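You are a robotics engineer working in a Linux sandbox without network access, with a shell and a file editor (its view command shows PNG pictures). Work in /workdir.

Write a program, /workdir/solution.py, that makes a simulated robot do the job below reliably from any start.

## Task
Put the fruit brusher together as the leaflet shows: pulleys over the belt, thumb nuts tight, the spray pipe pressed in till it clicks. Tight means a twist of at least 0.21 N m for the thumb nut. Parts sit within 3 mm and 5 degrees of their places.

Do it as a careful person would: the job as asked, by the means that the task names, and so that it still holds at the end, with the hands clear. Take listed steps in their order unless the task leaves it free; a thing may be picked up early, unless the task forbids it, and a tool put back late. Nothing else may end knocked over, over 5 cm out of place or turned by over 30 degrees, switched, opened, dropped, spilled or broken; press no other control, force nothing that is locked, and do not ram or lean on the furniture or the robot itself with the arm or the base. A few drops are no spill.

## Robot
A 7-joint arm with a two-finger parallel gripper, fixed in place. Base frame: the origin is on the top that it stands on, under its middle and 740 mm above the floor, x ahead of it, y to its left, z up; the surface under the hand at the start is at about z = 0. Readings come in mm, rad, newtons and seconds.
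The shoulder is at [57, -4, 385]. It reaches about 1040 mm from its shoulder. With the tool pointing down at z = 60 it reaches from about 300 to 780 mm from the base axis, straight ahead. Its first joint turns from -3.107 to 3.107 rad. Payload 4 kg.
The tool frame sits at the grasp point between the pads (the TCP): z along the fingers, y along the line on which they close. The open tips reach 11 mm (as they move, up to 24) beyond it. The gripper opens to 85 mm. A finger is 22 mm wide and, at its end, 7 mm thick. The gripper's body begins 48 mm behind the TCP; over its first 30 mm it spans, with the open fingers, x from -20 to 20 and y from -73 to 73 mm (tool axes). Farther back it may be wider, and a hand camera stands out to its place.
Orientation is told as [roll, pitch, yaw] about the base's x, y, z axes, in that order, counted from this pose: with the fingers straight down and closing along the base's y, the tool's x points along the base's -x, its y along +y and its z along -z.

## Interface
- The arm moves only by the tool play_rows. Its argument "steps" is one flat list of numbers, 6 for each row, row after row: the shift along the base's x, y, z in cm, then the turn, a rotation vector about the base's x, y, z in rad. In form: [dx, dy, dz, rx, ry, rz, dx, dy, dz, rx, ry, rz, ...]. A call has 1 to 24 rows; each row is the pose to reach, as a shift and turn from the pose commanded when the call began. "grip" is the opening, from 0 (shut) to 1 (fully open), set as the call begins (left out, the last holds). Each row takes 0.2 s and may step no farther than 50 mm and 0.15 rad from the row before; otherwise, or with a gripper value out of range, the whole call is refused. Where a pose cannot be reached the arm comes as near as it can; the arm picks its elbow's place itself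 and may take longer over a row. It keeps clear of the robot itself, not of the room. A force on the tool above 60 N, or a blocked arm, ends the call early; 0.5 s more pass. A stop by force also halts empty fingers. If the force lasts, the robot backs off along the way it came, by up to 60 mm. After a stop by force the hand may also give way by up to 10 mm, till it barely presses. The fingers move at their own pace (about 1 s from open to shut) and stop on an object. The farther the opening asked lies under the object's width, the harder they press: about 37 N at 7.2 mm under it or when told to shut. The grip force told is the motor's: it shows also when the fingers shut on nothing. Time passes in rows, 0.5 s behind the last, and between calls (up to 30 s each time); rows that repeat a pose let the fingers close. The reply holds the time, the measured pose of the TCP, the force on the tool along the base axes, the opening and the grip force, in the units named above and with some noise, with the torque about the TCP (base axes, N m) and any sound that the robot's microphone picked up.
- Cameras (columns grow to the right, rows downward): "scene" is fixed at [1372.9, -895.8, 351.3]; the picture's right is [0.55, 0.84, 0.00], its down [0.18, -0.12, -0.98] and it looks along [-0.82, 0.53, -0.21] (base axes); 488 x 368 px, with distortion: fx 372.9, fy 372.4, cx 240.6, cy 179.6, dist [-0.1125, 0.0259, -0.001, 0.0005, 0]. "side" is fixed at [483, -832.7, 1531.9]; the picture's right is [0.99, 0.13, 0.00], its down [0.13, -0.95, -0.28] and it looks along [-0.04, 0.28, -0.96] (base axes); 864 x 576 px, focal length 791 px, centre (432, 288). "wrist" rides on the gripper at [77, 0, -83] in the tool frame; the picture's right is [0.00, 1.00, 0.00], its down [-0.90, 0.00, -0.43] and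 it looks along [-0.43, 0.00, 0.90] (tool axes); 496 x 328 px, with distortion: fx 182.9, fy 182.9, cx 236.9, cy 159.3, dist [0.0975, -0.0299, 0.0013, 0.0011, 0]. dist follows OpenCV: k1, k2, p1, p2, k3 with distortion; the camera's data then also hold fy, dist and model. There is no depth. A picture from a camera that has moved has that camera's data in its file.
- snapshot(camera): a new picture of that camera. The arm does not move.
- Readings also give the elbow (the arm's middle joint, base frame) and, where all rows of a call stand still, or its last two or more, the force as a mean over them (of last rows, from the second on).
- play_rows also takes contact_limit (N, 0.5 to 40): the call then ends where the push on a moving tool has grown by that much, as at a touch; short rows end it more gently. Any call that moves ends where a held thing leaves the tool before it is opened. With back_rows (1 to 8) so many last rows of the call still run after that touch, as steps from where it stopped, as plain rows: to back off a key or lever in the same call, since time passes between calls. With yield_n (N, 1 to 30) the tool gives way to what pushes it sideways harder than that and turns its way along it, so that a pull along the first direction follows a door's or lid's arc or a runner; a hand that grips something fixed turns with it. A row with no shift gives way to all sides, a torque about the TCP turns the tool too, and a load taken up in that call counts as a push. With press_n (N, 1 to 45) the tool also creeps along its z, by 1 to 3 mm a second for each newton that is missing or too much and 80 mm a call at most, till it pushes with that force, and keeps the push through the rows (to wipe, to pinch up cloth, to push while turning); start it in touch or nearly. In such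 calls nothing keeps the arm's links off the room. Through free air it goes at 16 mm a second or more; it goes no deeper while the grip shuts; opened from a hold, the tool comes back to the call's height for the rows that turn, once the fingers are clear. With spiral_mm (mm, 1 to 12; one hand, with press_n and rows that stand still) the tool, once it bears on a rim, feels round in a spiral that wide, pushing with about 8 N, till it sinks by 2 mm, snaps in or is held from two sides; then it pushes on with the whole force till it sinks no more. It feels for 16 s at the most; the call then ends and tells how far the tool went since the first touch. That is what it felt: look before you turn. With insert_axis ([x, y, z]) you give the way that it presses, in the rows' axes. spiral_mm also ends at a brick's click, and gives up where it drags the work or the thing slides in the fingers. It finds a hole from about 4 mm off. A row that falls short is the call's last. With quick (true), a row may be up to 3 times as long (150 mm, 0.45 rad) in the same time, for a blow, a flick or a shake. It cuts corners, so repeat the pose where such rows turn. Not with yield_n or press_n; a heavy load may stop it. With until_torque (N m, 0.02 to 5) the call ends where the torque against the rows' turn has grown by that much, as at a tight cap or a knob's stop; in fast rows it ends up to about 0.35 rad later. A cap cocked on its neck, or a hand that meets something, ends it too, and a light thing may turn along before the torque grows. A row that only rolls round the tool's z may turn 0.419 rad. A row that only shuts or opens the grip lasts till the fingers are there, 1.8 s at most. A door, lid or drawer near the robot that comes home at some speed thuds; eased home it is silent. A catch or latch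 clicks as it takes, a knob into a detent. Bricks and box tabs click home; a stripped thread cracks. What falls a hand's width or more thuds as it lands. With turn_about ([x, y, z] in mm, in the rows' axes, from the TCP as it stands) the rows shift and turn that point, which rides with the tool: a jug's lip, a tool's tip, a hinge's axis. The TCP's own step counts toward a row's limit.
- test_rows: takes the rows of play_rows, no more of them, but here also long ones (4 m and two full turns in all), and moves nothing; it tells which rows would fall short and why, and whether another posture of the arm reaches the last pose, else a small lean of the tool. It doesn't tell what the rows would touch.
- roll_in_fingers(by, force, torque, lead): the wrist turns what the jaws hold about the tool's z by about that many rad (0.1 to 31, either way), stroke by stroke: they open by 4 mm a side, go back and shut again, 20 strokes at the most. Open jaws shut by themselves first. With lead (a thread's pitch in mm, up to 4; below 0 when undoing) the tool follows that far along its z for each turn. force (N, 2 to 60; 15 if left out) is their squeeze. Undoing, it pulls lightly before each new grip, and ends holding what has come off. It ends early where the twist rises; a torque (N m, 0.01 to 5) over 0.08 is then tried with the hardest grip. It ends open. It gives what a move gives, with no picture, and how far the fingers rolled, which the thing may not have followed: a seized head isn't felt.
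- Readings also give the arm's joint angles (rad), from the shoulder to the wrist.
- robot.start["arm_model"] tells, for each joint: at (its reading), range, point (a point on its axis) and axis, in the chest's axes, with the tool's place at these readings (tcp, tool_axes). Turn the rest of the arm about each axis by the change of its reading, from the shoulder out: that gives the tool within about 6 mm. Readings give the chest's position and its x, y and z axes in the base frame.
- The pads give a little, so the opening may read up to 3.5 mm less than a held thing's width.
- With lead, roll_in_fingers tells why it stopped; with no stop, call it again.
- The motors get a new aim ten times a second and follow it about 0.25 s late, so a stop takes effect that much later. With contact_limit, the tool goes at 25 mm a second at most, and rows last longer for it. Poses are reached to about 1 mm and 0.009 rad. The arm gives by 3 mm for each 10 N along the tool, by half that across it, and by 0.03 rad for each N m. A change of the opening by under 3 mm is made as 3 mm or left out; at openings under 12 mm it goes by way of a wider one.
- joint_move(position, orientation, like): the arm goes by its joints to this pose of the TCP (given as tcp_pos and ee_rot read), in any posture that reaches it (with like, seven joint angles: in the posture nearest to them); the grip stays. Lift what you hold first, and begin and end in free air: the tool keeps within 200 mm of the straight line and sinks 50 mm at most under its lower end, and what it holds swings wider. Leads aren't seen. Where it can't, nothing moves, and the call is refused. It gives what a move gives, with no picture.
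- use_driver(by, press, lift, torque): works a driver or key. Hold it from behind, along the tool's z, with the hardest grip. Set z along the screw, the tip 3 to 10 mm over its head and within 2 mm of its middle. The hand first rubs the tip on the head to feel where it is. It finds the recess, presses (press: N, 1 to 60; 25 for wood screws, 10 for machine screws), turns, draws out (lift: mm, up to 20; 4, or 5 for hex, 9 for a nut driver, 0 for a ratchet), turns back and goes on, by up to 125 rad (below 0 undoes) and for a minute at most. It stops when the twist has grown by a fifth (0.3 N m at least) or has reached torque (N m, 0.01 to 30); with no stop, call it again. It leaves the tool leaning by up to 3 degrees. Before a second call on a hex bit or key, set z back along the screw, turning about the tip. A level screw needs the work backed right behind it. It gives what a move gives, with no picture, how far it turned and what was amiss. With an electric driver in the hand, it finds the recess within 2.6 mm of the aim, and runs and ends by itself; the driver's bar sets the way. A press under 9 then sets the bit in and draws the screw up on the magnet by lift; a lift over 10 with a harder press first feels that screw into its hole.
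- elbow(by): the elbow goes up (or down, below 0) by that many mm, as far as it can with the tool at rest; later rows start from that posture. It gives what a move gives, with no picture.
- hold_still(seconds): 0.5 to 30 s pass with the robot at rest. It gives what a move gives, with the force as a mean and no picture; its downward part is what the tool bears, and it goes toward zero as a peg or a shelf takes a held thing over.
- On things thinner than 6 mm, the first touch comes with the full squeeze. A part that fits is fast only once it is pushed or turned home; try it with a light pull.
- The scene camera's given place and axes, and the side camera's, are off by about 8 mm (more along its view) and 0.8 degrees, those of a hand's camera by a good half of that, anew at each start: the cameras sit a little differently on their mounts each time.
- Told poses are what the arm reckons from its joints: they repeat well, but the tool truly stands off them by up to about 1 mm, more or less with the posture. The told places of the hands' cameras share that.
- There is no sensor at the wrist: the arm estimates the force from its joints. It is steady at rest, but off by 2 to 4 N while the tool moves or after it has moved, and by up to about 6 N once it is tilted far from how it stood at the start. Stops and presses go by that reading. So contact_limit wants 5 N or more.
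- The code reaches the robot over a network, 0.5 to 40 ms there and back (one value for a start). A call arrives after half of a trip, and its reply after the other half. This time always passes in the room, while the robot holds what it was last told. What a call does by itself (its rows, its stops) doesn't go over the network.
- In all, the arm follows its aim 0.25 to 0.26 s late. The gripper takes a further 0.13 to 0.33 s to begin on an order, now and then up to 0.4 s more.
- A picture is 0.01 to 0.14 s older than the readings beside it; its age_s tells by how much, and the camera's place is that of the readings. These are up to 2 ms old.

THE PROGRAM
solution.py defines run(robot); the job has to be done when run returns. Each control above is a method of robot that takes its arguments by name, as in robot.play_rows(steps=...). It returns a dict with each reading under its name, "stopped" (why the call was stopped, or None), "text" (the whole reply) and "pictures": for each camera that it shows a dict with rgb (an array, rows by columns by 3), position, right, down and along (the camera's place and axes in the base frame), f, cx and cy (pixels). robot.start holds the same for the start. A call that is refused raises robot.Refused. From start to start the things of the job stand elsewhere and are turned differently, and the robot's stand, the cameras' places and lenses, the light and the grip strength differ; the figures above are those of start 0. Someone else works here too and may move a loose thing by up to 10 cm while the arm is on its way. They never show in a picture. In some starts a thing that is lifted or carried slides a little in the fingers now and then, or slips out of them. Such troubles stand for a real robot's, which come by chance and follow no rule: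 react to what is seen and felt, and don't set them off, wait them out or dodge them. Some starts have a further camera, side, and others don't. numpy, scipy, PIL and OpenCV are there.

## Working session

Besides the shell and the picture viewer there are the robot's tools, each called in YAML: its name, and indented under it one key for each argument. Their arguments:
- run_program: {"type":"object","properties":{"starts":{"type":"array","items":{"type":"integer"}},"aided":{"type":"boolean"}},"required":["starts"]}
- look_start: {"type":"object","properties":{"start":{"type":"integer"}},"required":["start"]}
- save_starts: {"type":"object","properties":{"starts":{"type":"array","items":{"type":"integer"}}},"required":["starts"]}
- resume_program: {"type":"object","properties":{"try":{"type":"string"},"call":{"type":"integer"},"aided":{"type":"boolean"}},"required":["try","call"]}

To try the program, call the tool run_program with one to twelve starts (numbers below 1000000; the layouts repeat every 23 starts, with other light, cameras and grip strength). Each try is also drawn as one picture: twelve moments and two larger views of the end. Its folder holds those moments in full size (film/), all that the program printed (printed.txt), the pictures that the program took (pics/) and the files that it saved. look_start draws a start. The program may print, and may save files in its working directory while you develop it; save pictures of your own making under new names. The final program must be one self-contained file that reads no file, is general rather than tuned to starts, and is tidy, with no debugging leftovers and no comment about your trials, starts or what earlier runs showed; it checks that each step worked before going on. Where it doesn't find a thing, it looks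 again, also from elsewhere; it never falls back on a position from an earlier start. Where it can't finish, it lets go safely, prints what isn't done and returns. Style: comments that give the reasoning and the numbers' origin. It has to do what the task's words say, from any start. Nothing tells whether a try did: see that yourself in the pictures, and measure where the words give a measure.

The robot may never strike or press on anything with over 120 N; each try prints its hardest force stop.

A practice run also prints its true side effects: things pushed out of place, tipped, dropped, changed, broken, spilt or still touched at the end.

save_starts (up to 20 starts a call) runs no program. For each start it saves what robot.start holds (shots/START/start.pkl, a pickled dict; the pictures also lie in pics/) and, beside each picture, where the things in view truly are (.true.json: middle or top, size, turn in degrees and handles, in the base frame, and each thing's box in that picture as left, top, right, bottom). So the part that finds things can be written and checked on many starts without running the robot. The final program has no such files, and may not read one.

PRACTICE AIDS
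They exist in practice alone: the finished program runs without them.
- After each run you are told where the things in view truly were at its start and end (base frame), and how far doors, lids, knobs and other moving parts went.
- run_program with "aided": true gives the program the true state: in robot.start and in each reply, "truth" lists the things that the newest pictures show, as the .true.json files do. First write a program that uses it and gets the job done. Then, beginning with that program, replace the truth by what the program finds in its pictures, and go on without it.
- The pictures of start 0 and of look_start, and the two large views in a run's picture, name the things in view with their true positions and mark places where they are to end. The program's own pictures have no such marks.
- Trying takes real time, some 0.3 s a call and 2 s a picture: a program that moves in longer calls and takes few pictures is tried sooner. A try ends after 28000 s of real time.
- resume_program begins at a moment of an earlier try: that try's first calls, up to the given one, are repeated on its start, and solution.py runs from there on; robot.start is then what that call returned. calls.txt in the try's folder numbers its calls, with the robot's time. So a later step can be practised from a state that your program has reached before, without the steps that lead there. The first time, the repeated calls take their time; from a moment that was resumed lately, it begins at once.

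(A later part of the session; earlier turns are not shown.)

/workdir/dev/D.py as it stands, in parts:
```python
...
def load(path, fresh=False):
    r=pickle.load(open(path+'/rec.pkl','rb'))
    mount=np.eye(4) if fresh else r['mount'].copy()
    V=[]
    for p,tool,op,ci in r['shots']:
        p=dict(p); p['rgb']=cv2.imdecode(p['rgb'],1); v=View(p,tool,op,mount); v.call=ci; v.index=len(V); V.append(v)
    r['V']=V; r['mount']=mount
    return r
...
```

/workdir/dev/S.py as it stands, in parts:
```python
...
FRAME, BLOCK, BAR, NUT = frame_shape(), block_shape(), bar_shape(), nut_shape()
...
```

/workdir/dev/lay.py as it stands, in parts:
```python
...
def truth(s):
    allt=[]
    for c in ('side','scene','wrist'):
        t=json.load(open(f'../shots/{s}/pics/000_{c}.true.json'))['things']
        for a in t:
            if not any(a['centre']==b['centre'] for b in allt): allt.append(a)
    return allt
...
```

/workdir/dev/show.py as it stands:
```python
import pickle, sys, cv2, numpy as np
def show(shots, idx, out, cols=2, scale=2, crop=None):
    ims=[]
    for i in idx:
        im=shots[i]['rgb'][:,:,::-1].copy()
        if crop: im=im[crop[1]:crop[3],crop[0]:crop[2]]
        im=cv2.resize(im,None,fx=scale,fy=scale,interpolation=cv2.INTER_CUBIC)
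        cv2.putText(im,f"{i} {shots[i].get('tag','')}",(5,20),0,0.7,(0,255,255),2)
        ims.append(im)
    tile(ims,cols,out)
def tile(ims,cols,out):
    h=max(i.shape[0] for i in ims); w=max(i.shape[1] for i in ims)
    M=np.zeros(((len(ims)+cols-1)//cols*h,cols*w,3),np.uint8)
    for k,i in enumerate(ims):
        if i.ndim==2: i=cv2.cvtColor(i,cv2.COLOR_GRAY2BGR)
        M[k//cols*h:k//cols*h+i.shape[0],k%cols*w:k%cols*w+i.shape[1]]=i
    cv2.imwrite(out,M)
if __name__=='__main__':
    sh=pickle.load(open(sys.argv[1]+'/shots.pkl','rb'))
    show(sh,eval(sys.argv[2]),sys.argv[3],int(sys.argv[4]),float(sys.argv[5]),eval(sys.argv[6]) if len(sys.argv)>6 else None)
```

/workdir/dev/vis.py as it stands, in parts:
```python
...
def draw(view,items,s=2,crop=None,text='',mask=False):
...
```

```bash
cd /workdir; cat src/g_job.py
```

```text
# ------------------------------------------------------------------------------ the job

# The table, in the frame's own frame, and places that between them show all of it.
TABLE_AREA = (-640, 680), (-330, 330)
SURVEY = ((-200, 60), (-440, 60), (-440, -170), (-200, -190), (50, -190), (290, -170),
          (520, -150), (520, 90), (290, 110), (100, 150))


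class Workshop:
    """Knows where everything is, and moves the camera to find out."""

    def __init__(self, robot):
        self.robot, self.arm = robot, Arm(robot)
        self.mount = np.eye(4)
        self.frame = self.leaflet = self.order = self.bench = None
        self.things, self.holders = [], []

    def scenery(self, without=None):
        solids = list(STAND)
        for place, shape in ((self.frame, FRAME), (self.leaflet, LEAFLET)):
            if place is not None:
                solids += moved(place, shape.room)
        for thing in self.things:
            if thing is not without:
                solids += moved(thing.place, thing.shape.room)
        return solids

    def background(self, shape, without=None):
        """What may hide a part of this shape.  A part's own holder overlaps it, so is left out."""
        return self.scenery(without) + ([] if HANDLING[shape].holder else self.holders)

    def look(self):
        picture = self.robot.snapshot(camera="wrist")["pictures"]["wrist"]
        return View(picture, self.arm.tool, self.arm.width, self.mount)

    def travel(self, tools, floor=110.0):
        """Take the empty hand to the first of these poses that it can get to.  No part is over 110."""
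        obstacles, load = Solids(self.scenery() + self.holders + TABLE), Load(self.arm.width)
        for tool in tools:
            points = apply(tool, load.all)
            if obstacles.clearance(points) < ROOM or points[:, 2].min() < floor:
                continue
            way = route(self.arm.kinematics, self.arm.aim, self.arm.joints, tool, load, obstacles, floor)
            if way:
                try:
                    self.arm.follow(way[0])
                    return True
                except Setback:
                    continue
        return False

    def look_at(self, target, distance, **wishes):
        """A list with a view of the target; it is empty if the camera cannot get there."""
        floor = 280 if self.leaflet is None else 110  # the leaflet is 265 high
        return [self.look()] if self.travel(viewpoints(target, distance, **wishes), floor) else []

    def rest(self):
        """Take the hand up clear of everything, and set the arm at ease there."""
        bearing = polar(pose(self.frame[:3, 3], DOWN))[0]
        if self.travel(from_polar([bearing, radius, 390, 0, 0, 0]) for radius in (480, 560, 400)):
            with contextlib.suppress(Setback):
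                self.arm.ease_posture()

    def survey(self):
        arm, views = self.arm, []
        arm.go(raised(arm.aim, max(0, 390 - arm.aim[2, 3])))
        if arm.joints[1] < 0 or abs(arm.joints[2]) > 1.3:
            arm.ease_posture()
        for bearing in (0, -45, 45, -90, 90):
            views += self.look_at(SHOULDER * X + 480 * rot(Z * bearing * DEG) @ X, 470)
            self.frame = find_frame(views[-3:])
            if self.frame is not None:
                break
        else:
            raise GiveUp("the frame was not found")
        for x in (0, -150, 150):
            views += self.look_at(apply(self.frame, (x, 130, 0)), 450)
            self.leaflet = find_leaflet(views, self.frame)
            if self.leaflet is not None:
                break
        else:
            raise GiveUp("the leaflet was not found")
        # Views from well apart in turn and lean tell the mount's errors from the frame's.
        middle = apply(self.frame, (0, 0, 40))
        for twist, outward, sideways in ((0, 35, 0), (130, 0, 15), (0, -10, 0), (-130, 0, -15)):
            views += self.look_at(middle, 250, twist=twist * DEG, outward=outward * DEG,
                                  sideways=sideways * DEG)
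        self.frame = calibrate(best_views(views, middle, 7), FRAME, self.frame)
        for x, y in SURVEY:
            views += self.look_at(apply(self.frame, (x, y, 0)), 320)
        for distance in (300, 230, 380, None):
            self.order = read_leaflet(views, self.leaflet, Solids(self.scenery()[:len(STAND)]))
            if self.order:
                break
            if distance is None:
                raise GiveUp("the order of the rollers could not be read")
            views += self.look_at(apply(self.leaflet, on_leaflet(156, 60)), distance)
        self.take_stock(views, TABLE_AREA)
        # The table is convex, so it reaches at least as far as what stands on it.
        corners = [apply(self.frame, (x, y, 0)) for x in (-149, 124) for y in (-102, 121)]
        corners += [thing.middle for thing in self.things]
        self.bench = cv2.convexHull(np.array(corners, np.float32)[:, :2].copy())

    def missing(self, shape):
        return COUNTS[shape] - sum(thing.shape is shape for thing in self.things)

    def take_stock(self, views, area):
        """Add the missing parts that these views show.  What is unsure gets a closer look."""
        for shape in filter(self.missing, COUNTS):
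            for place, share in find_parts(views, shape, self.frame, area, self.background(shape),
                                           self.missing(shape)):
                thing = Thing(shape, place)
                self.things.append(thing)
                if share < SURE:
                    closer = self.look_at(thing.middle, 240)
                    if closer and not self.relocate(thing, closer + best_views(views, thing.middle, 1), 20):
                        self.things.remove(thing)
                        continue
                    views = views + closer
                if abs(thing.place[2, 3] - shape.rests[0][2, 3]) < 3:
                    self.holders += moved(thing.place, thing.handling.holder)

    def relocate(self, thing, views, span):
        """Bring a loose part's pose up to date, if the views show it near where it was."""
        shape = thing.shape
        along = thing.place[:3, :3] @ shape.rests[0][0, :3]
        spot = on_ground(self.frame, upright(*thing.middle, math.atan2(along[1], along[0])))
        others = Solids(self.background(shape, thing))
        place, share = locate(views, shape, spot, span, others, shape.rests)
        note("relocate", thing, place, share, views)
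        if share < LIKELY:
            return False
        thing.place = min((place @ twin for twin in thing.handling.twins),
                          key=lambda twin: apart(twin, thing.place)[1])
        return True

    def hunt(self, shape, near=None):
        """Look for a missing part: round the place where it was lost, then all over the table."""
        wanted = self.missing(shape)
        self.arm.grip(OPEN)
        if near is not None:
            near, views = near * [1, 1, 0], []
            x, y, _ = apply(inverse(self.frame), near)
            for distance, twist, outward in ((300, 0, 5), (260, 100, 20), (260, -100, -10)):
                views += self.look_at(near, distance, twist=twist * DEG, outward=outward * DEG)
                if len(views) > 1:
                    self.take_stock(views, ((x - 250, x + 250), (y - 250, y + 250)))
                if self.missing(shape) < wanted:
                    return
        for twist, distance in ((0, 320), (90, 260)):
            views = []
            for x, y in SURVEY + ((0, 0),):
                views += self.look_at(apply(self.frame, (x, y, 0)), distance, twist=twist * DEG)
            self.take_stock(views, TABLE_AREA)
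            if self.missing(shape) < wanted:
                return


def note(*args):
    pass


class Job(Workshop):
    """Fits the parts, one after the other."""

    def __init__(self, robot):
        super().__init__(robot)
        self.held = None  # the grasp, while a part is in the fingers
        self.lost = []    # shapes and places of parts that have to be looked for

    def planner(self, thing):
        return Planner(self.arm.kinematics, thing, self.scenery(thing), self.holders)

    def lose(self, thing, near):
        self.things.remove(thing)
        self.lost.append((thing.shape, near))
        self.held = None

    # Choosing

    def choose(self, seats):
        """A grasp, the path to it, its goal, and the seat; that is None for a move on the table.

        A part that cannot be taken the way it has to go in is first set down in a better place.
        """
        shapes = {shape for shape, _ in seats}
        loose = [thing for thing in self.things if thing.shape in shapes and not thing.fitted]
        loose.sort(key=lambda thing: np.linalg.norm(thing.middle[:2] - SHOULDER[:2]))
        start = self.arm.aim, self.arm.joints
        for stage in ("handy", "via the table", "any lean"):
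            for thing in loose:
                handling, planner = thing.handling, self.planner(thing)
                if stage == "via the table":
                    plan = thing.shape is not PIPE and planner.plan(
                        *start, grasps(thing), self.table_goals, PEEK)
                    if plan:
                        return (*plan, None)
                    continue
                own = [seat for shape, seat in seats if shape is thing.shape]
                goals = [(0, raised(self.frame @ seat @ twin, handling.drop))
                         for seat in own for twin in handling.twins]
                steepest = handling.steepest if stage == "handy" else math.pi
                handy = [grasp for grasp in grasps(thing) if grasp.square
                         and (thing.shape in (BRUSH, SPONGE, PIPE) or (
                             math.acos(np.clip(-grasp.grip[2, 2], -1, 1)) < steepest
                             and (thing.shape is not BLOCK or grasp.width == 19)))]
                plan = planner.plan(*start, handy, lambda _: goals,
                                    handling.entry - handling.drop + PEEK)
                if plan:
                    return (*plan, min(own, key=lambda s: apart(self.frame @ s, plan[2])[0]))
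        return None

    def table_goals(self, grasp, stay=False):
        """(cost, pose) pairs for setting the part down on free table within easy reach."""
        thing, shape = grasp.thing, grasp.thing.shape
        others = Solids(self.scenery(thing) + self.holders)
        here = polar(pose(thing.middle, DOWN))
        # A quarter turn about the jaws' axis rights a part that has fallen over.
        tips = (0, 90, -90) if shape in (BLOCK, NUT) else (0,)
        closing = grasp.tool[:3, 1]
        goals = []
        for x, y in itertools.product(range(-450, 451, 30), range(-240, 181, 30)):
            spot = apply(self.frame, (x, y, 0))
            bearing, radius = polar(pose(spot, DOWN))[:2]
            if (not 330 < radius < 710 or cv2.pointPolygonTest(self.bench, tuple(spot[:2]), True) < -5
                    or others.clearance(np.array([spot + 3 * Z, spot + 60 * Z]), 60) < 40):
                continue
            distance = np.linalg.norm((spot - thing.middle)[:2])
            for tip, swivel in itertools.product(tips, range(-90, 91, 30)):
                axes = (rot(Z * (bearing - here[0] + swivel * DEG)) @ rot(closing * tip * DEG)
                        @ thing.place[:3, :3])
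                gain = axes[2, 2] - thing.place[2, 2]
                if gain < -0.1 or (gain < 0.5 and (tip or (distance < 50 and not stay))):
                    continue
                goal = pose(spot, axes) @ pose(-shape.middle)
                points = apply(goal, shape.points)
                points[:, 2] -= points[:, 2].min()
                room = others.clearance(points[::3], 45)
                if room > 22:
                    cost = distance / 400 + (45 - room) / 12 + max(0, radius - 660) / 40 - 6 * gain
                    goals.append((cost, raised(goal, -apply(goal, shape.points)[:, 2].min())))
        return goals

    # Taking and setting down

    def take(self, grasp, path):
        arm, thing = self.arm, grasp.thing
        arm.grip(grasp.opening)
        arm.follow(path)
        planned = thing.place
        if not self.relocate(thing, [self.look()], 10):
            self.lose(thing, thing.middle)
            raise Setback(f"a {thing.shape.name} is not where it was")
        if np.any(np.array(apart(planned, thing.place)) > (5, 6 * DEG)):
            raise Setback(f"a {thing.shape.name} lies otherwise than planned")
        hover = backed(grasp.tool, BACK)
        arm.go(backed(grasp.tool, BACK - 15))
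        touched = arm.feel(straight(arm.aim, grasp.tool, 5), 12)
        if not touched:
            arm.grip(0)
        slack = 3.5 if grasp.square else 16
        if touched or not -3.6 < arm.width - grasp.width < slack:
            arm.grip(grasp.opening)
            arm.go(hover, 20)
            self.lose(thing, thing.middle)
            raise Setback(f"the fingers missed a {thing.shape.name}")
        self.held = grasp

    def lift(self):
        arm, lift = self.arm, self.held.lift
        if arm.feel(straight(arm.aim, lift[0], 5) + straight(*lift[:2], 5) + straight(*lift[1:], 5), 20):
            raise Setback(f"a {self.held.thing.shape.name} is caught")

    def carry(self, goal, height):
        grasp = self.held
        path = self.planner(grasp.thing).carry(grasp, self.arm.aim, self.arm.joints, goal, height)
        if path is None:
            raise Setback("there is no way to carry the part")
        self.arm.follow(path)

    def let_go(self):
        """Open a little, and back off along the fingers."""
        arm, grasp = self.arm, self.held
        arm.aim = arm.aim if apart(arm.aim, arm.tool)[0] < 1 else arm.tool
        grasp.thing.place = arm.tool @ inverse(grasp.grip)
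        self.held = None
        arm.grip(max(arm.width, grasp.width) + RELEASE)
        arm.follow(straight(arm.aim, backed(arm.aim, 25), 9) + [backed(arm.aim, d) for d in (40, BACK)])

    def set_down(self, goal):
        grasp = self.held
        self.carry(goal, PEEK)
        self.arm.feel(straight(self.arm.aim, raised(goal @ grasp.grip, -1.5), 2.5), 7)
        self.let_go()
        grasp.thing.place = goal
        if not self.relocate(grasp.thing, [self.look()], 14):
            self.lose(grasp.thing, grasp.thing.middle)

    # Putting in

    def frame_in(self, view, others, about):
        """The frame's pose as this view has it.  What errs in the view errs alike for a part in it."""
        place, share = fit([view], FRAME, self.frame, (1.5, 1.5, 1.5, 0.004, 0.004, 0.005), others,
                           about=pose(about[:3, 3], self.frame[:3, :3]))
        note("frame", place, share, view, others, self.frame)
        return place if share > LIKELY else self.frame

    def measure(self, goal):
        """The tool's pose that brings the held part to the goal, from one picture of both."""
        grasp, view = self.held, self.look()
        shape, tool = grasp.thing.shape, view.tool
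        pads = tool @ shift(0, 0, finger_tip(grasp.width) - 8)
        expected = tool @ inverse(grasp.grip)
        # Flat pads fix the part but for a slide along them and a turn about the jaws' axis.
        roll = 0.03 if shape is PIPE else 0.003
        seen, share = fit([view], shape, expected, (0.8, 0.8, 0.6, roll, 0.01, 0.004), about=pads)
        turned = [pads @ turn(Y, angle * DEG) @ inverse(pads) @ expected for angle in range(-24, 25, 2)]
        slid = search([view], shape, turned, 9, plane=(tool[:3, 0], tool[:3, 2]))
        slid, better = fit([view], shape, slid, (3, 0.8, 3, 4 * roll, 0.05, 0.004), about=pads)
        note("held", grasp, expected, seen, share, slid, better, view)
        if better > share + 0.1:
            seen = slid
            grasp.grip = inverse(slid) @ tool
        others = Solids(self.scenery(grasp.thing)[len(STAND) + len(FRAME.room):] + moved(seen, shape.room))
        frame = self.frame_in(view, others, goal)
        return frame @ inverse(self.frame) @ goal @ inverse(seen) @ tool

    def insert(self, goal):
        """Lower the held part to its goal; where it catches, feel round, then measure anew."""
        arm, handling = self.arm, self.held.thing.handling
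        entry = handling.entry - handling.drop
        self.carry(goal, entry + PEEK)
        for attempt in range(3):
            put = self.measure(goal)
            arm.go(raised(put, entry + 5), 10)
            # Short rows where it may catch; the last 1.5 mm make sure that it is down.
            heights = np.r_[np.arange(entry + 3, entry - 4, -2), np.arange(entry - 7, 2, -4), 1, -1.5]
            force = 25 if self.held.thing.shape is PIPE else 12
            arm.feel([raised(put, height) for height in heights], force)
            note("insert", self.held.thing, attempt, arm.tool[:3, 3] - put[:3, 3], arm.reply)
            if arm.tool[2, 3] - put[2, 3] > 3:
                why = arm.play([arm.aim] * 3, press_n=force, spiral_mm=3.5, insert_axis=[0, 0, -1])
                if why and "left the tool" in why:
                    raise Setback(why)
                arm.aim = arm.tool
                note("spiral", self.held.thing, attempt, arm.tool[:3, 3] - put[:3, 3], arm.reply)
            if arm.tool[2, 3] - put[2, 3] < 3:
                return
            arm.go(raised(arm.aim, put[2, 3] + entry + PEEK - arm.aim[2, 3]), 10)
        raise Setback(f"a {self.held.thing.shape.name} does not go in")

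    def inspect(self, thing, seat, view):
        """How far the part is from its seat in this view, in mm and rad; None if it isn't seen."""
        shape = thing.shape
        rest = self.scenery(thing)
        frame = self.frame_in(view, Solids(rest[len(STAND) + len(FRAME.room):]
                                           + moved(self.frame @ seat, shape.room)), self.frame @ seat)
        seat = min((frame @ seat @ twin for twin in thing.handling.twins),
                   key=lambda twin: apart(twin, thing.place)[1])
        others = Solids(rest)
        place, share = fit([view], shape, seat, (1, 1, 2, 0.02, 0.02, 0.02), others)
        note("inspect", thing, seat, place, share, view, others)
        return apart(place, seat) if share > 0.45 else None

    def screw(self, thing):
        """Turn the held nut down the stud till it is tight."""
        arm = self.arm
        self.held = None
        for _ in range(8):
            arm.read(self.robot.roll_in_fingers(by=12.6, lead=1.25, torque=0.4))
            arm.aim = arm.tool
            note("screw", arm.tool, arm.reply)
            if "twist" in (arm.reply["stopped"] or "") + arm.reply["text"]:
                break
        arm.grip(45)
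        arm.go(backed(arm.aim, BACK), 15)

    def fit_one(self, seats):
        """Bring one more part into one of these (shape, seat) pairs.  Gives that seat."""
        for _ in range(10):
            try:
                while self.lost:
                    self.hunt(*self.lost.pop())
                if abs(self.arm.joints[2]) > 1.0:
                    self.rest()
                plan = self.choose(seats)
                if plan is None:
                    self.rest()
                    for shape in filter(self.missing, {shape for shape, _ in seats}):
                        self.hunt(shape)
                    plan = self.choose(seats)
                if plan is None:
                    raise GiveUp(f"no {seats[0][0].name} can be found and reached")
                grasp, path, goal, seat = plan
                note("plan", grasp, goal, seat, self.arm)
                self.take(grasp, path)
                self.lift()
                if seat is None:
                    self.set_down(goal)
                    continue
                self.insert(goal)
                thing = grasp.thing
                if thing.shape is NUT:
                    self.screw(thing)
                    thing.place = raised(goal, -thing.handling.drop)
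                else:
                    self.let_go()
                self.inspect(thing, seat, self.look())
                thing.place = raised(goal, -thing.handling.drop)
                thing.fitted = True
                return seat
            except Setback as setback:
                note("setback", setback, self.arm)
                self.recover(str(setback))
        raise GiveUp(f"a {seats[0][0].name} could not be fitted")

    def recover(self, why):
        """After a setback: count a fallen part as lost, or set a held one down on the table."""
        arm, grasp = self.arm, self.held
        if grasp is None:
            return
        thing = grasp.thing
        thing.place = arm.tool @ inverse(grasp.grip)
        if "left the tool" in why or arm.width < grasp.width - 5:
            self.lose(thing, thing.middle)
            arm.grip(grasp.opening)
            return
        for _, goal in self.planner(thing).best_goals(grasp, self.table_goals(grasp, stay=True), 8):
            try:
                return self.set_down(goal)
            except Setback as setback:
                if "no way" not in str(setback):
                    return self.recover(str(setback))
        raise GiveUp(f"a {thing.shape.name} is in the hand and cannot be set down")

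    def fit_all(self, shape, seats):
        while seats:
            done = self.fit_one([(shape, seat) for seat in seats])
            seats = [seat for seat in seats if seat is not done]

    def fit_rollers(self):
        """The fingers need one side of a roller free, so the row grows from its middle outward."""
        seats = [shift(x, 0, 65) for x in NOTCHES]
        filled = []
        while len(filled) < 4:
            beside = [min(filled) - 1, max(filled) + 1] if filled else [1, 2]
            done = self.fit_one([(self.order[k], seats[k]) for k in beside if 0 <= k < 4])
            filled.append(NOTCHES.index(done[0, 3]))

    def assemble(self):
        walls = (WALL_Y, -WALL_Y)
        self.survey()
        self.fit_all(BLOCK, [shift(x, y, NOTCH_FLOOR) for y in walls for x in NOTCHES])
        self.fit_rollers()
        self.fit_all(BAR, [shift(0, y, WALL_TOP) for y in walls])
        self.fit_all(NUT, [shift(0, y, WALL_TOP + 16) for y in walls])
        self.fit_all(PIPE, [shift(SOCKET_X, 0, SOCKET_TOP + 74)])
        self.rest()
```

```bash
cd /workdir; cat dev/rec.py dev/r_job.py dev/D.py dev/vis.py dev/mock.py dev/t4.py dev/lay.py dev/build.py; ls runs; ls shots | head -50
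```

```text
# development recorder
import pickle, time
SHOTS, CALLS, NOTES = [], [], []
LOG = open('log.txt', 'w')
np.set_printoptions(precision=1, suppress=True, linewidth=200)
def log(*a):
    print(f"{CALLS[-1]['t'] if CALLS else 0:.0f}s c{NCALL[0]} v{len(SHOTS)-1}", *a, file=LOG, flush=True)
NCALL = [0]
_init = View.__init__
def _view(self, picture, tool, opening, mount):
    _init(self, picture, tool, opening, mount); NCALL[0] += 1
    p = dict(picture); p['rgb'] = cv2.imencode('.jpg', np.asarray(p['rgb'], np.uint8), [cv2.IMWRITE_JPEG_QUALITY, 98, cv2.IMWRITE_JPEG_SAMPLING_FACTOR, cv2.IMWRITE_JPEG_SAMPLING_FACTOR_444])[1]
    self.index = len(SHOTS); SHOTS.append((p, tool, opening, NCALL[0]))
View.__init__ = _view
_read = Arm.read
def _read2(self, reply):
    _read(self, reply)
    if hasattr(self, 'aim'): NCALL[0] += 1
    for l in reply['text'].splitlines():
        if l.startswith('heard'): log('   ', l)
Arm.read = _read2
_play = Arm.play
def _play2(self, path, **o):
    w = _play(self, path, **o)
    CALLS.append(dict(t=self.reply['time_s'], n=len(path), o=o, why=w, goal=path[-1], tool=self.tool, q=self.joints, w=self.width, f=self.reply['wrist_force'], cpu=time.process_time(), c=NCALL[0]))
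    if w and 'as much as was asked' not in w: log('   STOP', w[:110], self.tool[:3,3], self.reply['wrist_force'])
    return w
Arm.play = _play2
def rel(a, b):
    d = inverse(a) @ b
    return np.r_[d[:3, 3], rotvec(d) / DEG]
def extra(reply):
    return [l[:160] for l in reply['text'].splitlines() if not l.startswith(('time_s','tcp_','ee_rot','ft_t','grasp_f','joint','elbow','chest'))]
def note(kind, *a):
    if kind == 'plan':
        g, goal, seat, arm = a
        log(f"PLAN {g.thing.shape.name} at {g.thing.middle} up {g.thing.place[2,2]:.0f} r{polar(g.tool)[1]:.0f} lean {lean_of(g.tool)/DEG:.0f}>{lean_of(goal@g.grip)/DEG:.0f} w{g.width}/{g.opening} {'' if g.square else 'skew'} to {seat[:3,3] if seat is not None else ('table', goal[:3,3])} q3 {arm.joints[2]:.1f}")
    elif kind == 'relocate':
        t, place, share, views = a
        p = min((place @ w for w in t.handling.twins), key=lambda w: apart(w, t.place)[1])
        log(f"  reloc {t.shape.name} {share:.2f}", rel(t.place, p)); NOTES.append((kind, views[0].index, t.shape.name, place, share))
    elif kind == 'frame':
        place, share, view, others, old = a
        log(f"  frame {share:.2f}", rel(old, place)); NOTES.append((kind, view.index, 'frame', place, share))
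    elif kind == 'held':
        g, exp, seen, share, slid, better, view = a
        log(f"  held {share:.2f}", rel(exp, seen), f"slid {better:.2f}", rel(exp, slid), 'SLID' if better > share + .1 else ''); NOTES.append((kind, view.index, g.thing.shape.name, seen, share)); NOTES.append(('slid', view.index, g.thing.shape.name, slid, better))
    elif kind in ('insert', 'spiral'):
        log(' ', kind, a[1], a[2], a[3]['wrist_force'], extra(a[3]) if kind == 'spiral' else '')
    elif kind == 'inspect':
        t, seat, place, share, view, others = a
        log(f"  inspect {share:.2f}", rel(seat, place)); NOTES.append((kind, view.index, t.shape.name, place, share))
    elif kind == 'screw':
        log('  screw', a[0][:3, 3], a[1]['stopped'], extra(a[1]))
    elif kind == 'setback':
        log('SETBACK', a[0])
    else:
        log(kind, *a)
def dump(job, **more):
    pickle.dump(dict(shots=SHOTS, calls=CALLS, notes=NOTES, mount=job.mount, frame=job.frame, leaflet=job.leaflet, world=getattr(job, 'world', None), things=[(t.shape.name, t.place, t.fitted) for t in job.things], start={k: v for k, v in job.robot.start.items() if k != 'pictures'}, **more), open('rec.pkl', 'wb'))
_survey = Workshop.survey
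def _survey2(self):
    _survey(self); self.world = [(t.shape.name, t.place) for t in self.things]
    log('survey', self.frame[:3, 3], self.mount[:3, 3], [s.name[0] for s in self.order], len(self.things))
Workshop.survey = _survey2
def slide_test(job):
    t = [t for t in job.things if t.shape is PIPE][0]; P = job.planner(t)
    for g in filter(P.can_take, grasps(t)):
        path, l = P.reach_for(g, job.arm.aim, job.arm.joints)
        if path: break
    job.take(g, path); a = job.arm.aim; d = -unit((t.middle - SHOULDER) * [1, 1, 0])
    for k in (5, 10, 20, 45):
        log('slide', k, job.arm.feel(straight(job.arm.aim, pose(d * k) @ a, 2.5), 8), job.arm.tool[:3, 3] - a[:3, 3], job.arm.reply['wrist_force'], job.arm.reply['ft_torque'])
        if job.arm.reply['stopped']: job.arm.go(a, 3); break
    job.let_go(); job.relocate(t, [job.look()], 10)
def run(robot):
    job = Job(robot)
    if abs(robot.start['tcp_pos'][0] - 434.7) < 1:
        try: job.survey(); slide_test(job)
        finally: dump(job)
        return
    try:
        job.assemble(); print('DONE')
    except GiveUp as e:
        print('GIVEUP', e); log('GIVEUP', e)
    finally:
        dump(job)
from S import *
from vis import *
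import glob, time, json
def load(path, fresh=False):
    r=pickle.load(open(path+'/rec.pkl','rb'))
    mount=np.eye(4) if fresh else r['mount'].copy()
    V=[]
    for p,tool,op,ci in r['shots']:
        p=dict(p); p['rgb']=cv2.imdecode(p['rgb'],1); v=View(p,tool,op,mount); v.call=ci; v.index=len(V); V.append(v)
    r['V']=V; r['mount']=mount
    return r
SURV=sorted(glob.glob('/workdir/runs/01[34]_*'))
def lay_of(path): return int(path.split('start')[-1])%23
import cv2, numpy as np, pickle
from show import tile
np.set_printoptions(precision=2,suppress=True,linewidth=200)
def draw(view,items,s=2,crop=None,text='',mask=False):
    im=np.clip(view.rgb,0,255).astype(np.uint8)[:,:,::-1].copy()
    if mask: im[~view.free]=im[~view.free]//2+np.array([60,0,0],np.uint8)
    uvs=[view.edges(*it)[1] for it in items]; o=np.zeros(2)
    if crop:
        m=view.project(items[0][1][:3,3]).round().astype(int); x0=np.clip(m[0]-crop,0,496-2*crop); y0=np.clip(m[1]-crop,0,328-2*crop); im=im[y0:y0+2*crop,x0:x0+2*crop]; o=np.array([x0,y0])
    im=cv2.resize(im,None,fx=s,fy=s,interpolation=cv2.INTER_CUBIC)
    for k,uv in enumerate(uvs):
        for u,v in (uv-o+.5)*s-.5:
            p=(int(round(u)),int(round(v))); c=((255,0,255),(255,255,0))[k>0]
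            if s>=2: cv2.circle(im,p,1,c,-1)
            elif 0<=p[0]<im.shape[1] and 0<=p[1]<im.shape[0]: im[p[1],p[0]]=c
    cv2.putText(im,text,(3,14),0,0.5,(0,255,255),1)
    return im
import S, sys, time, pickle, numpy as np
from S import *
np.set_printoptions(precision=2,suppress=True,linewidth=200)
class Robot:
    class Refused(Exception): pass
    def __init__(s,start):
        s.start=start; s.k=Kinematics(start); s.q=np.array(start['joint angles']); s.aim=s.k.forward(s.q)[0]; s.w=85; s.t=0; s.hold=0; s.qmax=np.zeros(7); s.ease=0
    def reply(s,why=None):
        s.qmax=np.maximum(s.qmax,abs(s.q))
        return dict(tcp_pos=s.aim[:3,3],ee_rot=Rotation.from_matrix(s.aim[:3,:3]@DOWN).as_euler('xyz'),grip_width=s.w,text='twist',stopped=why,time_s=s.t,**{'joint angles':s.q})
    def play_rows(s,steps,grip=None,**o):
        a=s.aim; last=a
        if grip is not None: s.w=max(grip*85,s.hold); s.t+=.6
        for r in np.reshape(steps,(-1,6)):
            g=pose(a[:3,3]+10*r[:3],rot(r[3:])@a[:3,:3]); d=apart(g,last); assert d[0]<50 and d[1]<.15,d; last=g
            q=s.k.solve(s.q,g); s.t+=max(.2,d[0]/25*('contact_limit' in o))
            if q is None: return s.reply('out of reach')
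            s.q=q; s.aim=g; s.qmax=np.maximum(s.qmax,abs(s.q))
        s.t+=.5
        return s.reply()
    def roll_in_fingers(s,**o): s.t+=200; return s.reply()
    def joint_move(s,position,orientation,like):
        q=np.array(like); s.ease+=1
        for g in straight(s.k.forward(q)[0],s.aim): q=s.k.solve(q,g)
        s.q=q; return s.reply()
class M(Job):
    def look(s): return None
    def relocate(s,*a): return True
    def measure(s,goal): return goal@s.held.grip
    def inspect(s,*a): return (0,0)
    def take(s,g,p): s.robot.hold=g.width; return Job.take(s,g,p)
    def hunt(s,*a): pass
    def survey(s):
        arm=s.arm; arm.go(raised(arm.aim, max(0, 390 - arm.aim[2, 3])))
        if arm.joints[1] < 0 or abs(arm.joints[2]) > 1.3: arm.ease_posture()
        s.frame,s.leaflet,items,_=s.W; s.order=[BRUSH,BRUSH,SPONGE,SPONGE]
        for n,p in items:
            t=Thing([k for k in COUNTS if k.name==n][0],p); s.things.append(t); s.holders+=moved(p,t.handling.holder)
        c=[apply(s.frame, (x, y, 0)) for x in (-149, 124) for y in (-102, 121)]+[t.middle for t in s.things]
        s.bench=cv2.convexHull(np.array(c,np.float32)[:,:2].copy()); s.rest()
def note(kind,*a):
    if kind=='plan':
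        g,goal,seat,arm=a; r=polar(g.tool)[1]
        print(f"{g.thing.shape.name[:2] if seat is not None else g.thing.shape.name[:2].upper()}{r:.0f}/{lean_of(g.tool)/DEG:.0f}>{lean_of(goal@g.grip)/DEG:.0f}{'' if g.square else 'k'}",end=' ',flush=True)
    if kind=='setback': print('!',a[0],end=' ')
S.note=note
if __name__=='__main__':
  W=pickle.load(open('worlds.pkl','rb'))
  for path in list(W)[int(sys.argv[1]):int(sys.argv[2])]:
    r=Robot(W[path][3]); j=M(r); j.W=W[path]; t=time.time(); print('L',int(path.split('start')[-1])%23,end=': ')
    try: j.assemble()
    except GiveUp as e: print('GIVEUP',e,[(t.shape.name,t.middle.round()) for t in j.things if not t.fitted][-3:])
    print(f'| sim {r.t:.0f} cpu {time.time()-t:.0f} ease {r.ease}',r.qmax)
from D import *
import lay,sys
C=pickle.load(open('calib.pkl','rb')); W={}
for path in SURV[int(sys.argv[1]):int(sys.argv[2])]:
    r=load(path); V=r['V']; r['mount'][:],F,L=C[path]
    T=lay.truth(lay_of(path))
    solids=STAND+moved(F,FRAME.solids)+moved(L,LEAFLET.room); print(path[-8:],end=' '); items=[]; t=time.time()
    for shape,n in ((BRUSH,2),(SPONGE,2),(PIPE,1),(BAR,2),(NUT,2),(BLOCK,8)):
        f=find_parts(V,shape,F,((-620,680),(-330,330)),solids,n)
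        out=[]
        for k,(p,sh) in enumerate(f):
            m=apply(p,[0,10,0] if 'roller' in shape.name else shape.middle); tt=[a for a in T if a['name']==shape.name]
            d=min([(np.hypot(*(m-a['centre'])[:2]),wrap(yaw_of(p)/DEG-a['yaw']+22.5*(shape is NUT),{'thumb nut':45}.get(shape.name,360 if 'roller' in shape.name else 180))) for a in tt] or [(-1,0)])
            out.append(f"{sh*100:.0f}"+(f"(d{d[0]:.0f},{d[1]:.0f})" if d[0]>3.5 or abs(d[1])>3 else '')+('' if p[2,2]>.9 else 'T'))
            solids=solids+moved(p,shape.room)+moved(p,RACK if 'roller' in shape.name else PIPE_STAND if shape is PIPE else []); items.append((shape.name,p))
        print(shape.name[:3],' '.join(out),'MISSING' if len(f)<n else '',end=' ')
    print(round(time.time()-t),'s'); W[path]=(F,L,items,r['start'])
pickle.dump(W,open('worlds.pkl','wb'))
from cam import *
import json
from scipy.optimize import least_squares
from show import tile
def truth(s):
    allt=[]
    for c in ('side','scene','wrist'):
        t=json.load(open(f'../shots/{s}/pics/000_{c}.true.json'))['things']
        for a in t:
            if not any(a['centre']==b['centre'] for b in allt): allt.append(a)
    return allt
def sidecam(s):
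    d=pickle.load(open(f'../shots/{s}/start.pkl','rb')); c=Cam(d['pictures']['side'])
    t=[a for a in json.load(open(f'../shots/{s}/pics/000_side.true.json'))['things'] if 'box' in a and ('block' in a['name'] or 'nut' in a['name'] or 'bar' in a['name'])]
    P=np.array([a['centre'] for a in t]); U=np.array([[(a['box'][0]+a['box'][2])/2-.5,(a['box'][1]+a['box'][3])/2-.5] for a in t])
    r=least_squares(lambda x:np.r_[(c.set(x).proj(P)-U).ravel(),x[:3]/10,x[3:]/0.02],np.zeros(6)); c.set(r.x); return c
if __name__=='__main__':
    ims=[]
    for s in range(23):
        T=truth(s); az=[np.degrees(np.arctan2(a['centre'][1],a['centre'][0]-60)) for a in T]
        print(s,int(min(az)),int(max(az)),end=' | ')
        c=sidecam(s); im=c.plane([0,0,10],[1,0,0],[0,-1,0],(-250,1100),(-800,800),4)[:,:,::-1].copy()
        for r in (240,730): cv2.circle(im,(int(310/4),200),r//4,(255,255,0),1)
        cv2.putText(im,str(s),(5,20),0,.7,(0,0,255),2); ims.append(im)
    tile(ims,6,'../v/a.png')
import sys,glob
src=''.join(open(f).read() for f in sorted(glob.glob('/workdir/src/*.py')))
open('/workdir/dev/S.py','w').write(src)
for extra in sys.argv[1:]: src+='\n\n'+open(f'/workdir/dev/{extra}.py').read()
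open('/workdir/solution.py','w').write(src)
002_start1
004_start0
005_start0
006_start0
007_start0
008_start12
008_start14
008_start15
008_start2
008_start22
009_start0
010_start0
011_start0
012_start0
013_start12
013_start14
014_start115
014_start116
014_start117
014_start124
014_start130
014_start133
014_start135
014_start136
015_start0
015_start1
015_start12
015_start18
015_start20
015_start9
0
1
10
11
12
13
14
15
16
17
18
19
2
20
21
22
23
24
3
4
46
5
6
7
8
9
```

```bash
cd /workdir; cut -c1-220 runs/015_start12/log.txt | head -90
```

```text
51s c36 v16   reloc sponge roller 0.73 [ 0.4  0.1 -0.5 -0.  -0.   0.3]
63s c38 v17   reloc bearing block 0.66 [-1.1 -0.9 -0.2 -0.   0.  -1. ]
65s c40 v18   reloc bearing block 0.73 [-0.   0.1  0.2 -0.   0.   1.9]
66s c42 v19   reloc bearing block 0.76 [ 0.1 -1.  -0.2 -0.   0.   0.1]
66s c42 v19 survey [440.6 333.8  -0.1] [ 2.8 -0.7 -5.9] ['b', 'b', 's', 's'] 17
66s c42 v19 PLAN bearing block at [249.1 294.7  15.1] up 1 r350 lean 0>0 w19/37  to [-87.  85.  45.] q3 -0.2
72s c45 v20   reloc bearing block 0.90 [ 1.1  0.7 -0.1 -0.  -0.   0.7]
83s c51 v21   held 0.96 [-0.1  0.4  0.3 -0.  -0.  -0. ] slid 0.96 [-0.7  0.5  1.3 -0.1 -0.7 -0. ] 
83s c51 v21   frame 0.90 [ 0.2  0.3  0.7 -0.1  0.1  0. ]
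87s c53 v21   insert 0 [-0.   0.6 -0.4] [-2.1, -0.5, 3.5] 
90s c56 v22   frame 0.92 [ 0.2  0.4  0.5 -0.  -0.  -0. ]
90s c56 v22   inspect 1.00 [-0.8 -0.1  1.1  0.7 -0.3  0. ]
90s c56 v22 PLAN bearing block at [-30.7 424.5  15.1] up 1 r434 lean 0>0 w19/37  to [-29.  85.  45.] q3 0.0
96s c59 v23   reloc bearing block 0.91 [ 0.4  0.8 -0.   0.  -0.  -0.4]
110s c66 v24   held 0.96 [-0.8  0.6 -0.5 -0.  -0.3  0. ] slid 0.90 [-0.7  0.5 -0.5 -0.1 -0.8  0. ] 
110s c66 v24   frame 0.92 [ 0.1  0.2  0.2 -0.   0.  -0. ]
113s c68 v24   insert 0 [ 0.8  0.6 28.2] [-1.8, -0.4, 1.9] 
116s c69 v24    STOP stopped in row 3: it sank and bears again, or is held from two sides; the commanded pose is now the measured o [468.6 248.9  81.7] [-1.0, -0.3, 1.2]
116s c69 v24   spiral 0 [ 0.2 -0.2 -0.2] [-1.0, -0.3, 1.2] ['wrist_force: [-1.0, -0.3, 1.2]', 'mean force: [-3.21, -0.83, 5.47]', 'grip_width: 19.2', 'the tool went since the first touch: [-0.4, -0.6, -28.2]', 'stopped i
119s c72 v25   frame 0.92 [ 0.   0.4  0.5 -0.  -0.  -0. ]
119s c72 v25   inspect 0.93 [-0.7  0.2  1.4  0.2 -0.5 -0.2]
119s c72 v25 PLAN bearing block at [127.4 432.1  15.2] up 1 r437 lean 0>0 w19/37  to [29. 85. 45.] q3 0.0
124s c75 v26   reloc bearing block 0.88 [-0.5  0.3 -0.1  0.  -0.   0.3]
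134s c81 v27   held 0.91 [ 0.1  0.4  0.1 -0.   0.2  0. ] slid 0.91 [ 0.6  0.3 -0.9 -0.3  1.4  0. ] 
134s c81 v27   frame 0.90 [ 0.3  0.4 -0.4 -0.1  0.  -0.1]
138s c83 v27   insert 0 [0.3 0.1 0.8] [-1.4, -0.1, 4.1] 
142s c86 v28   frame 0.89 [ 0.3  0.1 -0.1 -0.1  0.  -0. ]
142s c86 v28   inspect 0.87 [-0.7  0.5  1.1  0.1 -0.3  0.6]
142s c86 v28 PLAN bearing block at [199.5 423.5  15.1] up 1 r446 lean 0>0 w19/37  to [87. 85. 45.] q3 0.0
146s c89 v29   reloc bearing block 0.91 [-1.3 -0.1 -0.   0.   0.   0.6]
155s c95 v30   held 0.91 [ 0.7  0.7  0.5  0.   0.6 -0. ] slid 0.91 [ 0.7  0.7  0.2  0.1  1.4 -0. ] 
155s c95 v30   frame 0.89 [ 0.3  0.1  0.3 -0.1  0.  -0. ]
159s c97 v30   insert 0 [ 0.1 -0.2  0.3] [-2.3, -0.3, 3.8] 
163s c100 v31   frame 0.92 [ 0.2  0.   0.1 -0.1  0.  -0. ]
163s c100 v31   inspect 0.95 [-0.3  0.3  1.1  0.1 -0.3 -0.1]
163s c100 v31 PLAN bearing block at [417.5 475.9  14.9] up 1 r595 lean 0>0 w19/37  to [-87. -85.  45.] q3 0.0
168s c103 v32   reloc bearing block 0.83 [ 0.2  1.1  0.2  0.  -0.   0.2]
179s c109 v33   held 0.89 [-0.2  0.5  0.1  0.   0.2 -0. ] slid 0.87 [-0.2  0.5  0.   0.   0.6 -0. ] 
179s c109 v33   frame 0.93 [-0.2  0.3  0.4  0.   0.  -0. ]
183s c111 v33   insert 0 [-0.  -0.1 -0.3] [-1.3, 0.0, 2.2] 
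186s c114 v34   frame 0.89 [-0.1  0.3  0.3 -0.   0.1 -0.1]
186s c114 v34   inspect 0.91 [-0.1  0.2  0.2  0.4 -0.7  0.5]
186s c114 v34 PLAN bearing block at [152.9 118.7  15.1] up 1 r166 lean 39>39 w28/39 skew to ('table', array([200.6, 303.8,   0. ])) q3 0.0
191s c117 v35   reloc bearing block 0.85 [-0.1 -1.  -0.1 -0.  -0.   0.4]
206s c126 v36   reloc bearing block 0.82 [ -3.2 -12.6  -0.   -0.    0.  -11.1]
206s c126 v36 PLAN bearing block at [193.7 292.7  15. ] up 1 r322 lean 0>0 w19/37  to [-29. -85.  45.] q3 -0.3
210s c129 v37   reloc bearing block 0.84 [-0.3 -1.   0.1  0.  -0.   2.7]
215s c133 v37 SETBACK the fingers missed a bearing block
224s c138 v39 PLAN bearing block at [192.6 269.7  15.1] up 1 r301 lean 0>0 w19/37  to [-29. -85.  45.] q3 -0.8
228s c141 v40   reloc bearing block 0.85 [-0.1  0.4 -0.  -0.  -0.  -0.2]
233s c145 v40 SETBACK the fingers missed a bearing block
241s c150 v42 PLAN bearing block at [192.4 269.   14.8] up 1 r300 lean 0>0 w19/37  to [-29. -85.  45.] q3 -0.7
245s c153 v43   reloc bearing block 0.81 [-0.2  0.1  0.2  0.  -0.   0.2]
250s c157 v43 SETBACK the fingers missed a bearing block
258s c162 v45 PLAN bearing block at [191.4 266.4  14.9] up 1 r297 lean 0>0 w19/37  to [-29. -85.  45.] q3 -0.7
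262s c165 v46   reloc bearing block 0.82 [-0.4  0.2  0.2  0.   0.   0.3]
267s c169 v46 SETBACK the fingers missed a bearing block
275s c174 v48 PLAN bearing block at [190.  264.7  15. ] up 1 r295 lean 0>0 w19/37  to [-29. -85.  45.] q3 -0.8
285s c178 v49   reloc bearing block 0.89 [ 0.  -0.6  0.2  0.   0.   0.3]
290s c182 v49 SETBACK the fingers missed a bearing block
298s c187 v51 PLAN bearing block at [189.7 263.1  15. ] up 1 r293 lean 0>0 w19/37  to [-29. -85.  45.] q3 -0.6
307s c191 v52   reloc bearing block 0.90 [-0.4  0.1  0.1  0.   0.   0.4]
312s c195 v52 SETBACK the fingers missed a bearing block
320s c200 v54 PLAN bearing block at [188.3 283.9  14.9] up 1 r312 lean 0>0 w19/37  to [-29. -85.  45.] q3 -0.4
330s c204 v55   reloc bearing block 0.82 [-0.5 -0.6  0.1  0.   0.  -0.1]
335s c208 v55 SETBACK the fingers missed a bearing block
343s c213 v57 PLAN bearing block at [188.  283.8  15. ] up 1 r311 lean 0>0 w19/37  to [-29. -85.  45.] q3 -0.3
347s c216 v58   reloc bearing block 0.85 [ 0.2  0.3  0.1  0.   0.  -0.2]
352s c220 v58 SETBACK the fingers missed a bearing block
360s c225 v60 PLAN bearing block at [188.9 262.   15.1] up 1 r292 lean 0>0 w19/37  to [-29. -85.  45.] q3 -0.3
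369s c229 v61   reloc bearing block 0.88 [-0.2 -0.4  0.1  0.   0.  -0.6]
374s c233 v61 SETBACK the fingers missed a bearing block
374s c233 v61 GIVEUP a bearing block could not be fitted
```

```bash
cd /workdir/dev; cat > t8.py <<'E'
from D import *
import lay
r=load('/workdir/runs/015_start12'); V=r['V']
for n,p in r['world']: print(n,p[:3,3],p[2,2].round(1))
print([ (a['name'][:4],np.round(a['centre'][:2])) for a in lay.truth(12)])
ims=[draw(V[i],[(FRAME,r['frame'],None)],s=1,text=str(i)) for i in (17,18,19,20,35,36,37,39)]
tile(ims,3,'../v/a.png')
E
python t8.py; ls ../runs/015_start12; cat ../runs/015_start12/printed.txt | head
```

```text
brush roller [728.5  292.22  32.95] 1.0
brush roller [884.7  285.78  32.88] 1.0
sponge roller [650.67 295.21  33.12] 1.0
sponge roller [807.12 288.84  32.64] 1.0
spray pipe [ 61.99 343.43 101.22] 1.0
clamp bar [446.95 543.73  -0.52] 1.0
clamp bar [206.57 487.46  -0.21] 1.0
thumb nut [592.32 479.5    0.22] 1.0
thumb nut [676.67 470.52   0.41] 1.0
bearing block [-28.69 240.56  -0.15] 1.0
bearing block [417.49 475.9   -0.15] 1.0
bearing block [152.93 118.73   0.07] 1.0
bearing block [760.77  25.73   9.49] 0.0
bearing block [199.54 423.48   0.11] 1.0
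bearing block [249.06 294.67   0.1 ] 1.0
bearing block [127.44 432.06   0.2 ] 1.0
bearing block [-30.73 424.47   0.14] 1.0
[('bear', array([199., 425.])), ('bear', array([248., 295.])), ('bear', array([127., 433.])), ('bear', array([201., 286.])), ('bear', array([-31., 425.])), ('bear', array([152., 119.])), ('bear', array([417., 477.])), ('bear', array([-30., 240.])), ('brus', array([727., 284.])), ('brus', array([883., 278.])), ('spon', array([650., 287.])), ('spon', array([805., 281.])), ('clam', array([446., 545.])), ('clam', array([206., 488.])), ('thum', array([676., 472.])), ('thum', array([592., 481.]))]
calls.txt
film
film.png
log.txt
pics
printed.txt
rec.pkl
solution.py
GIVEUP a bearing block could not be fitted
```

View /workdir/v/a.png

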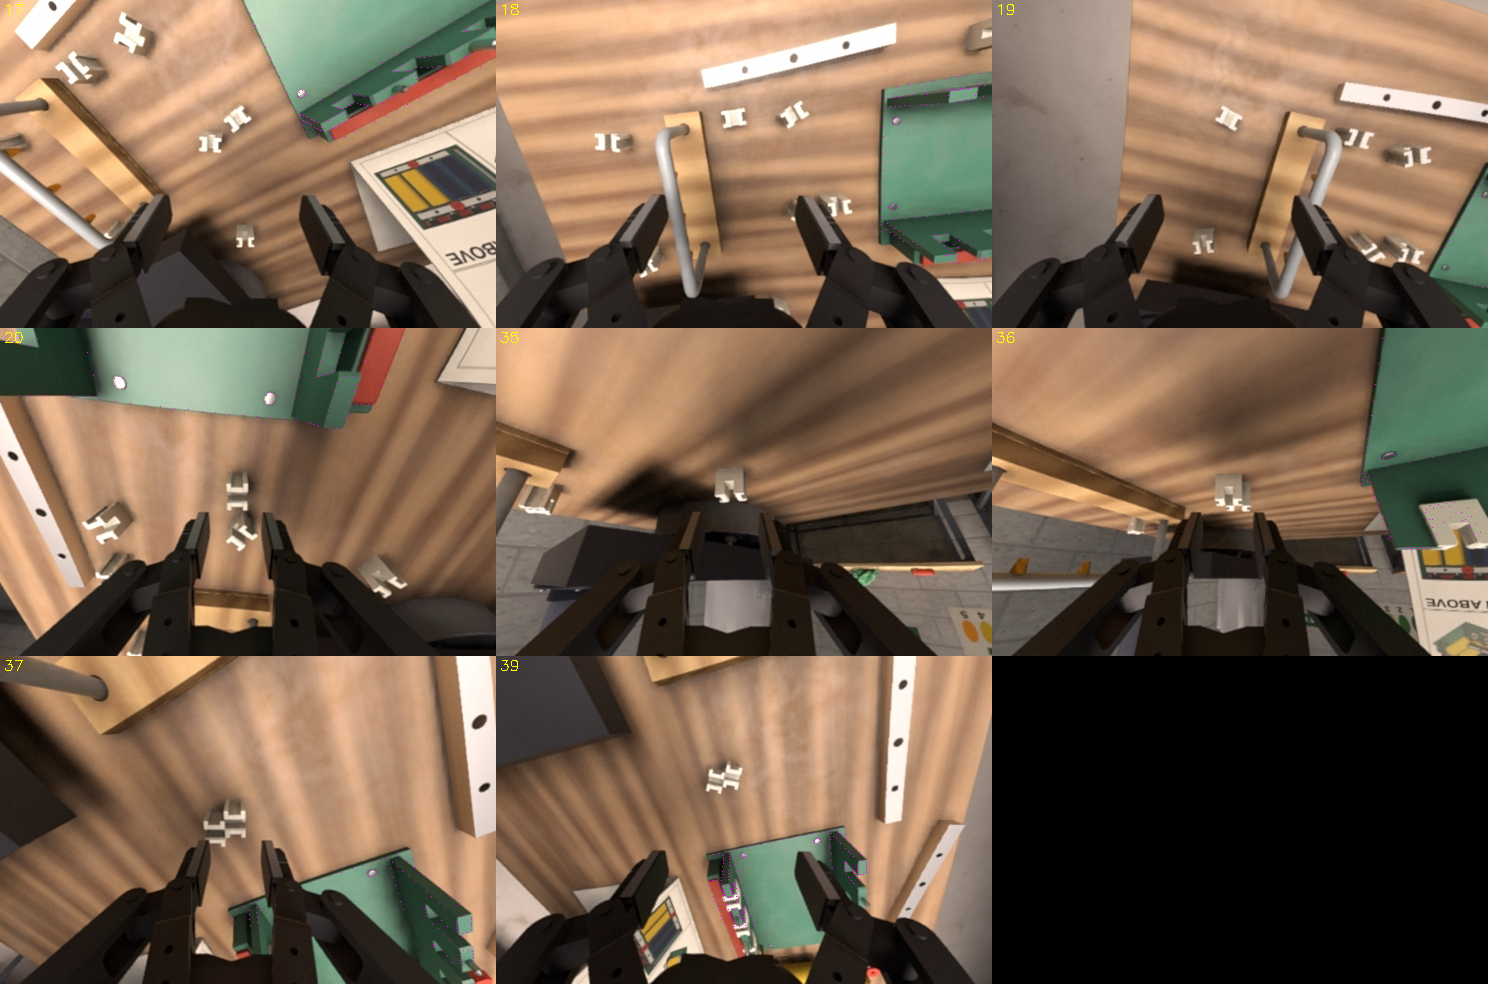

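```bash
cd /workdir/dev; cat > t9.py <<'E'
from D import *
ALL=sorted(glob.glob('/workdir/runs/01[345]_*'))
ims=[]
for path in ALL:
    r=load(path,fresh=True); V=r['V']
    ims.append(draw(V[1],[],s=1,text=path[-8:]))
tile(ims,4,'../v/a.png')
E
python t9.py
```

```text
(no output)
```

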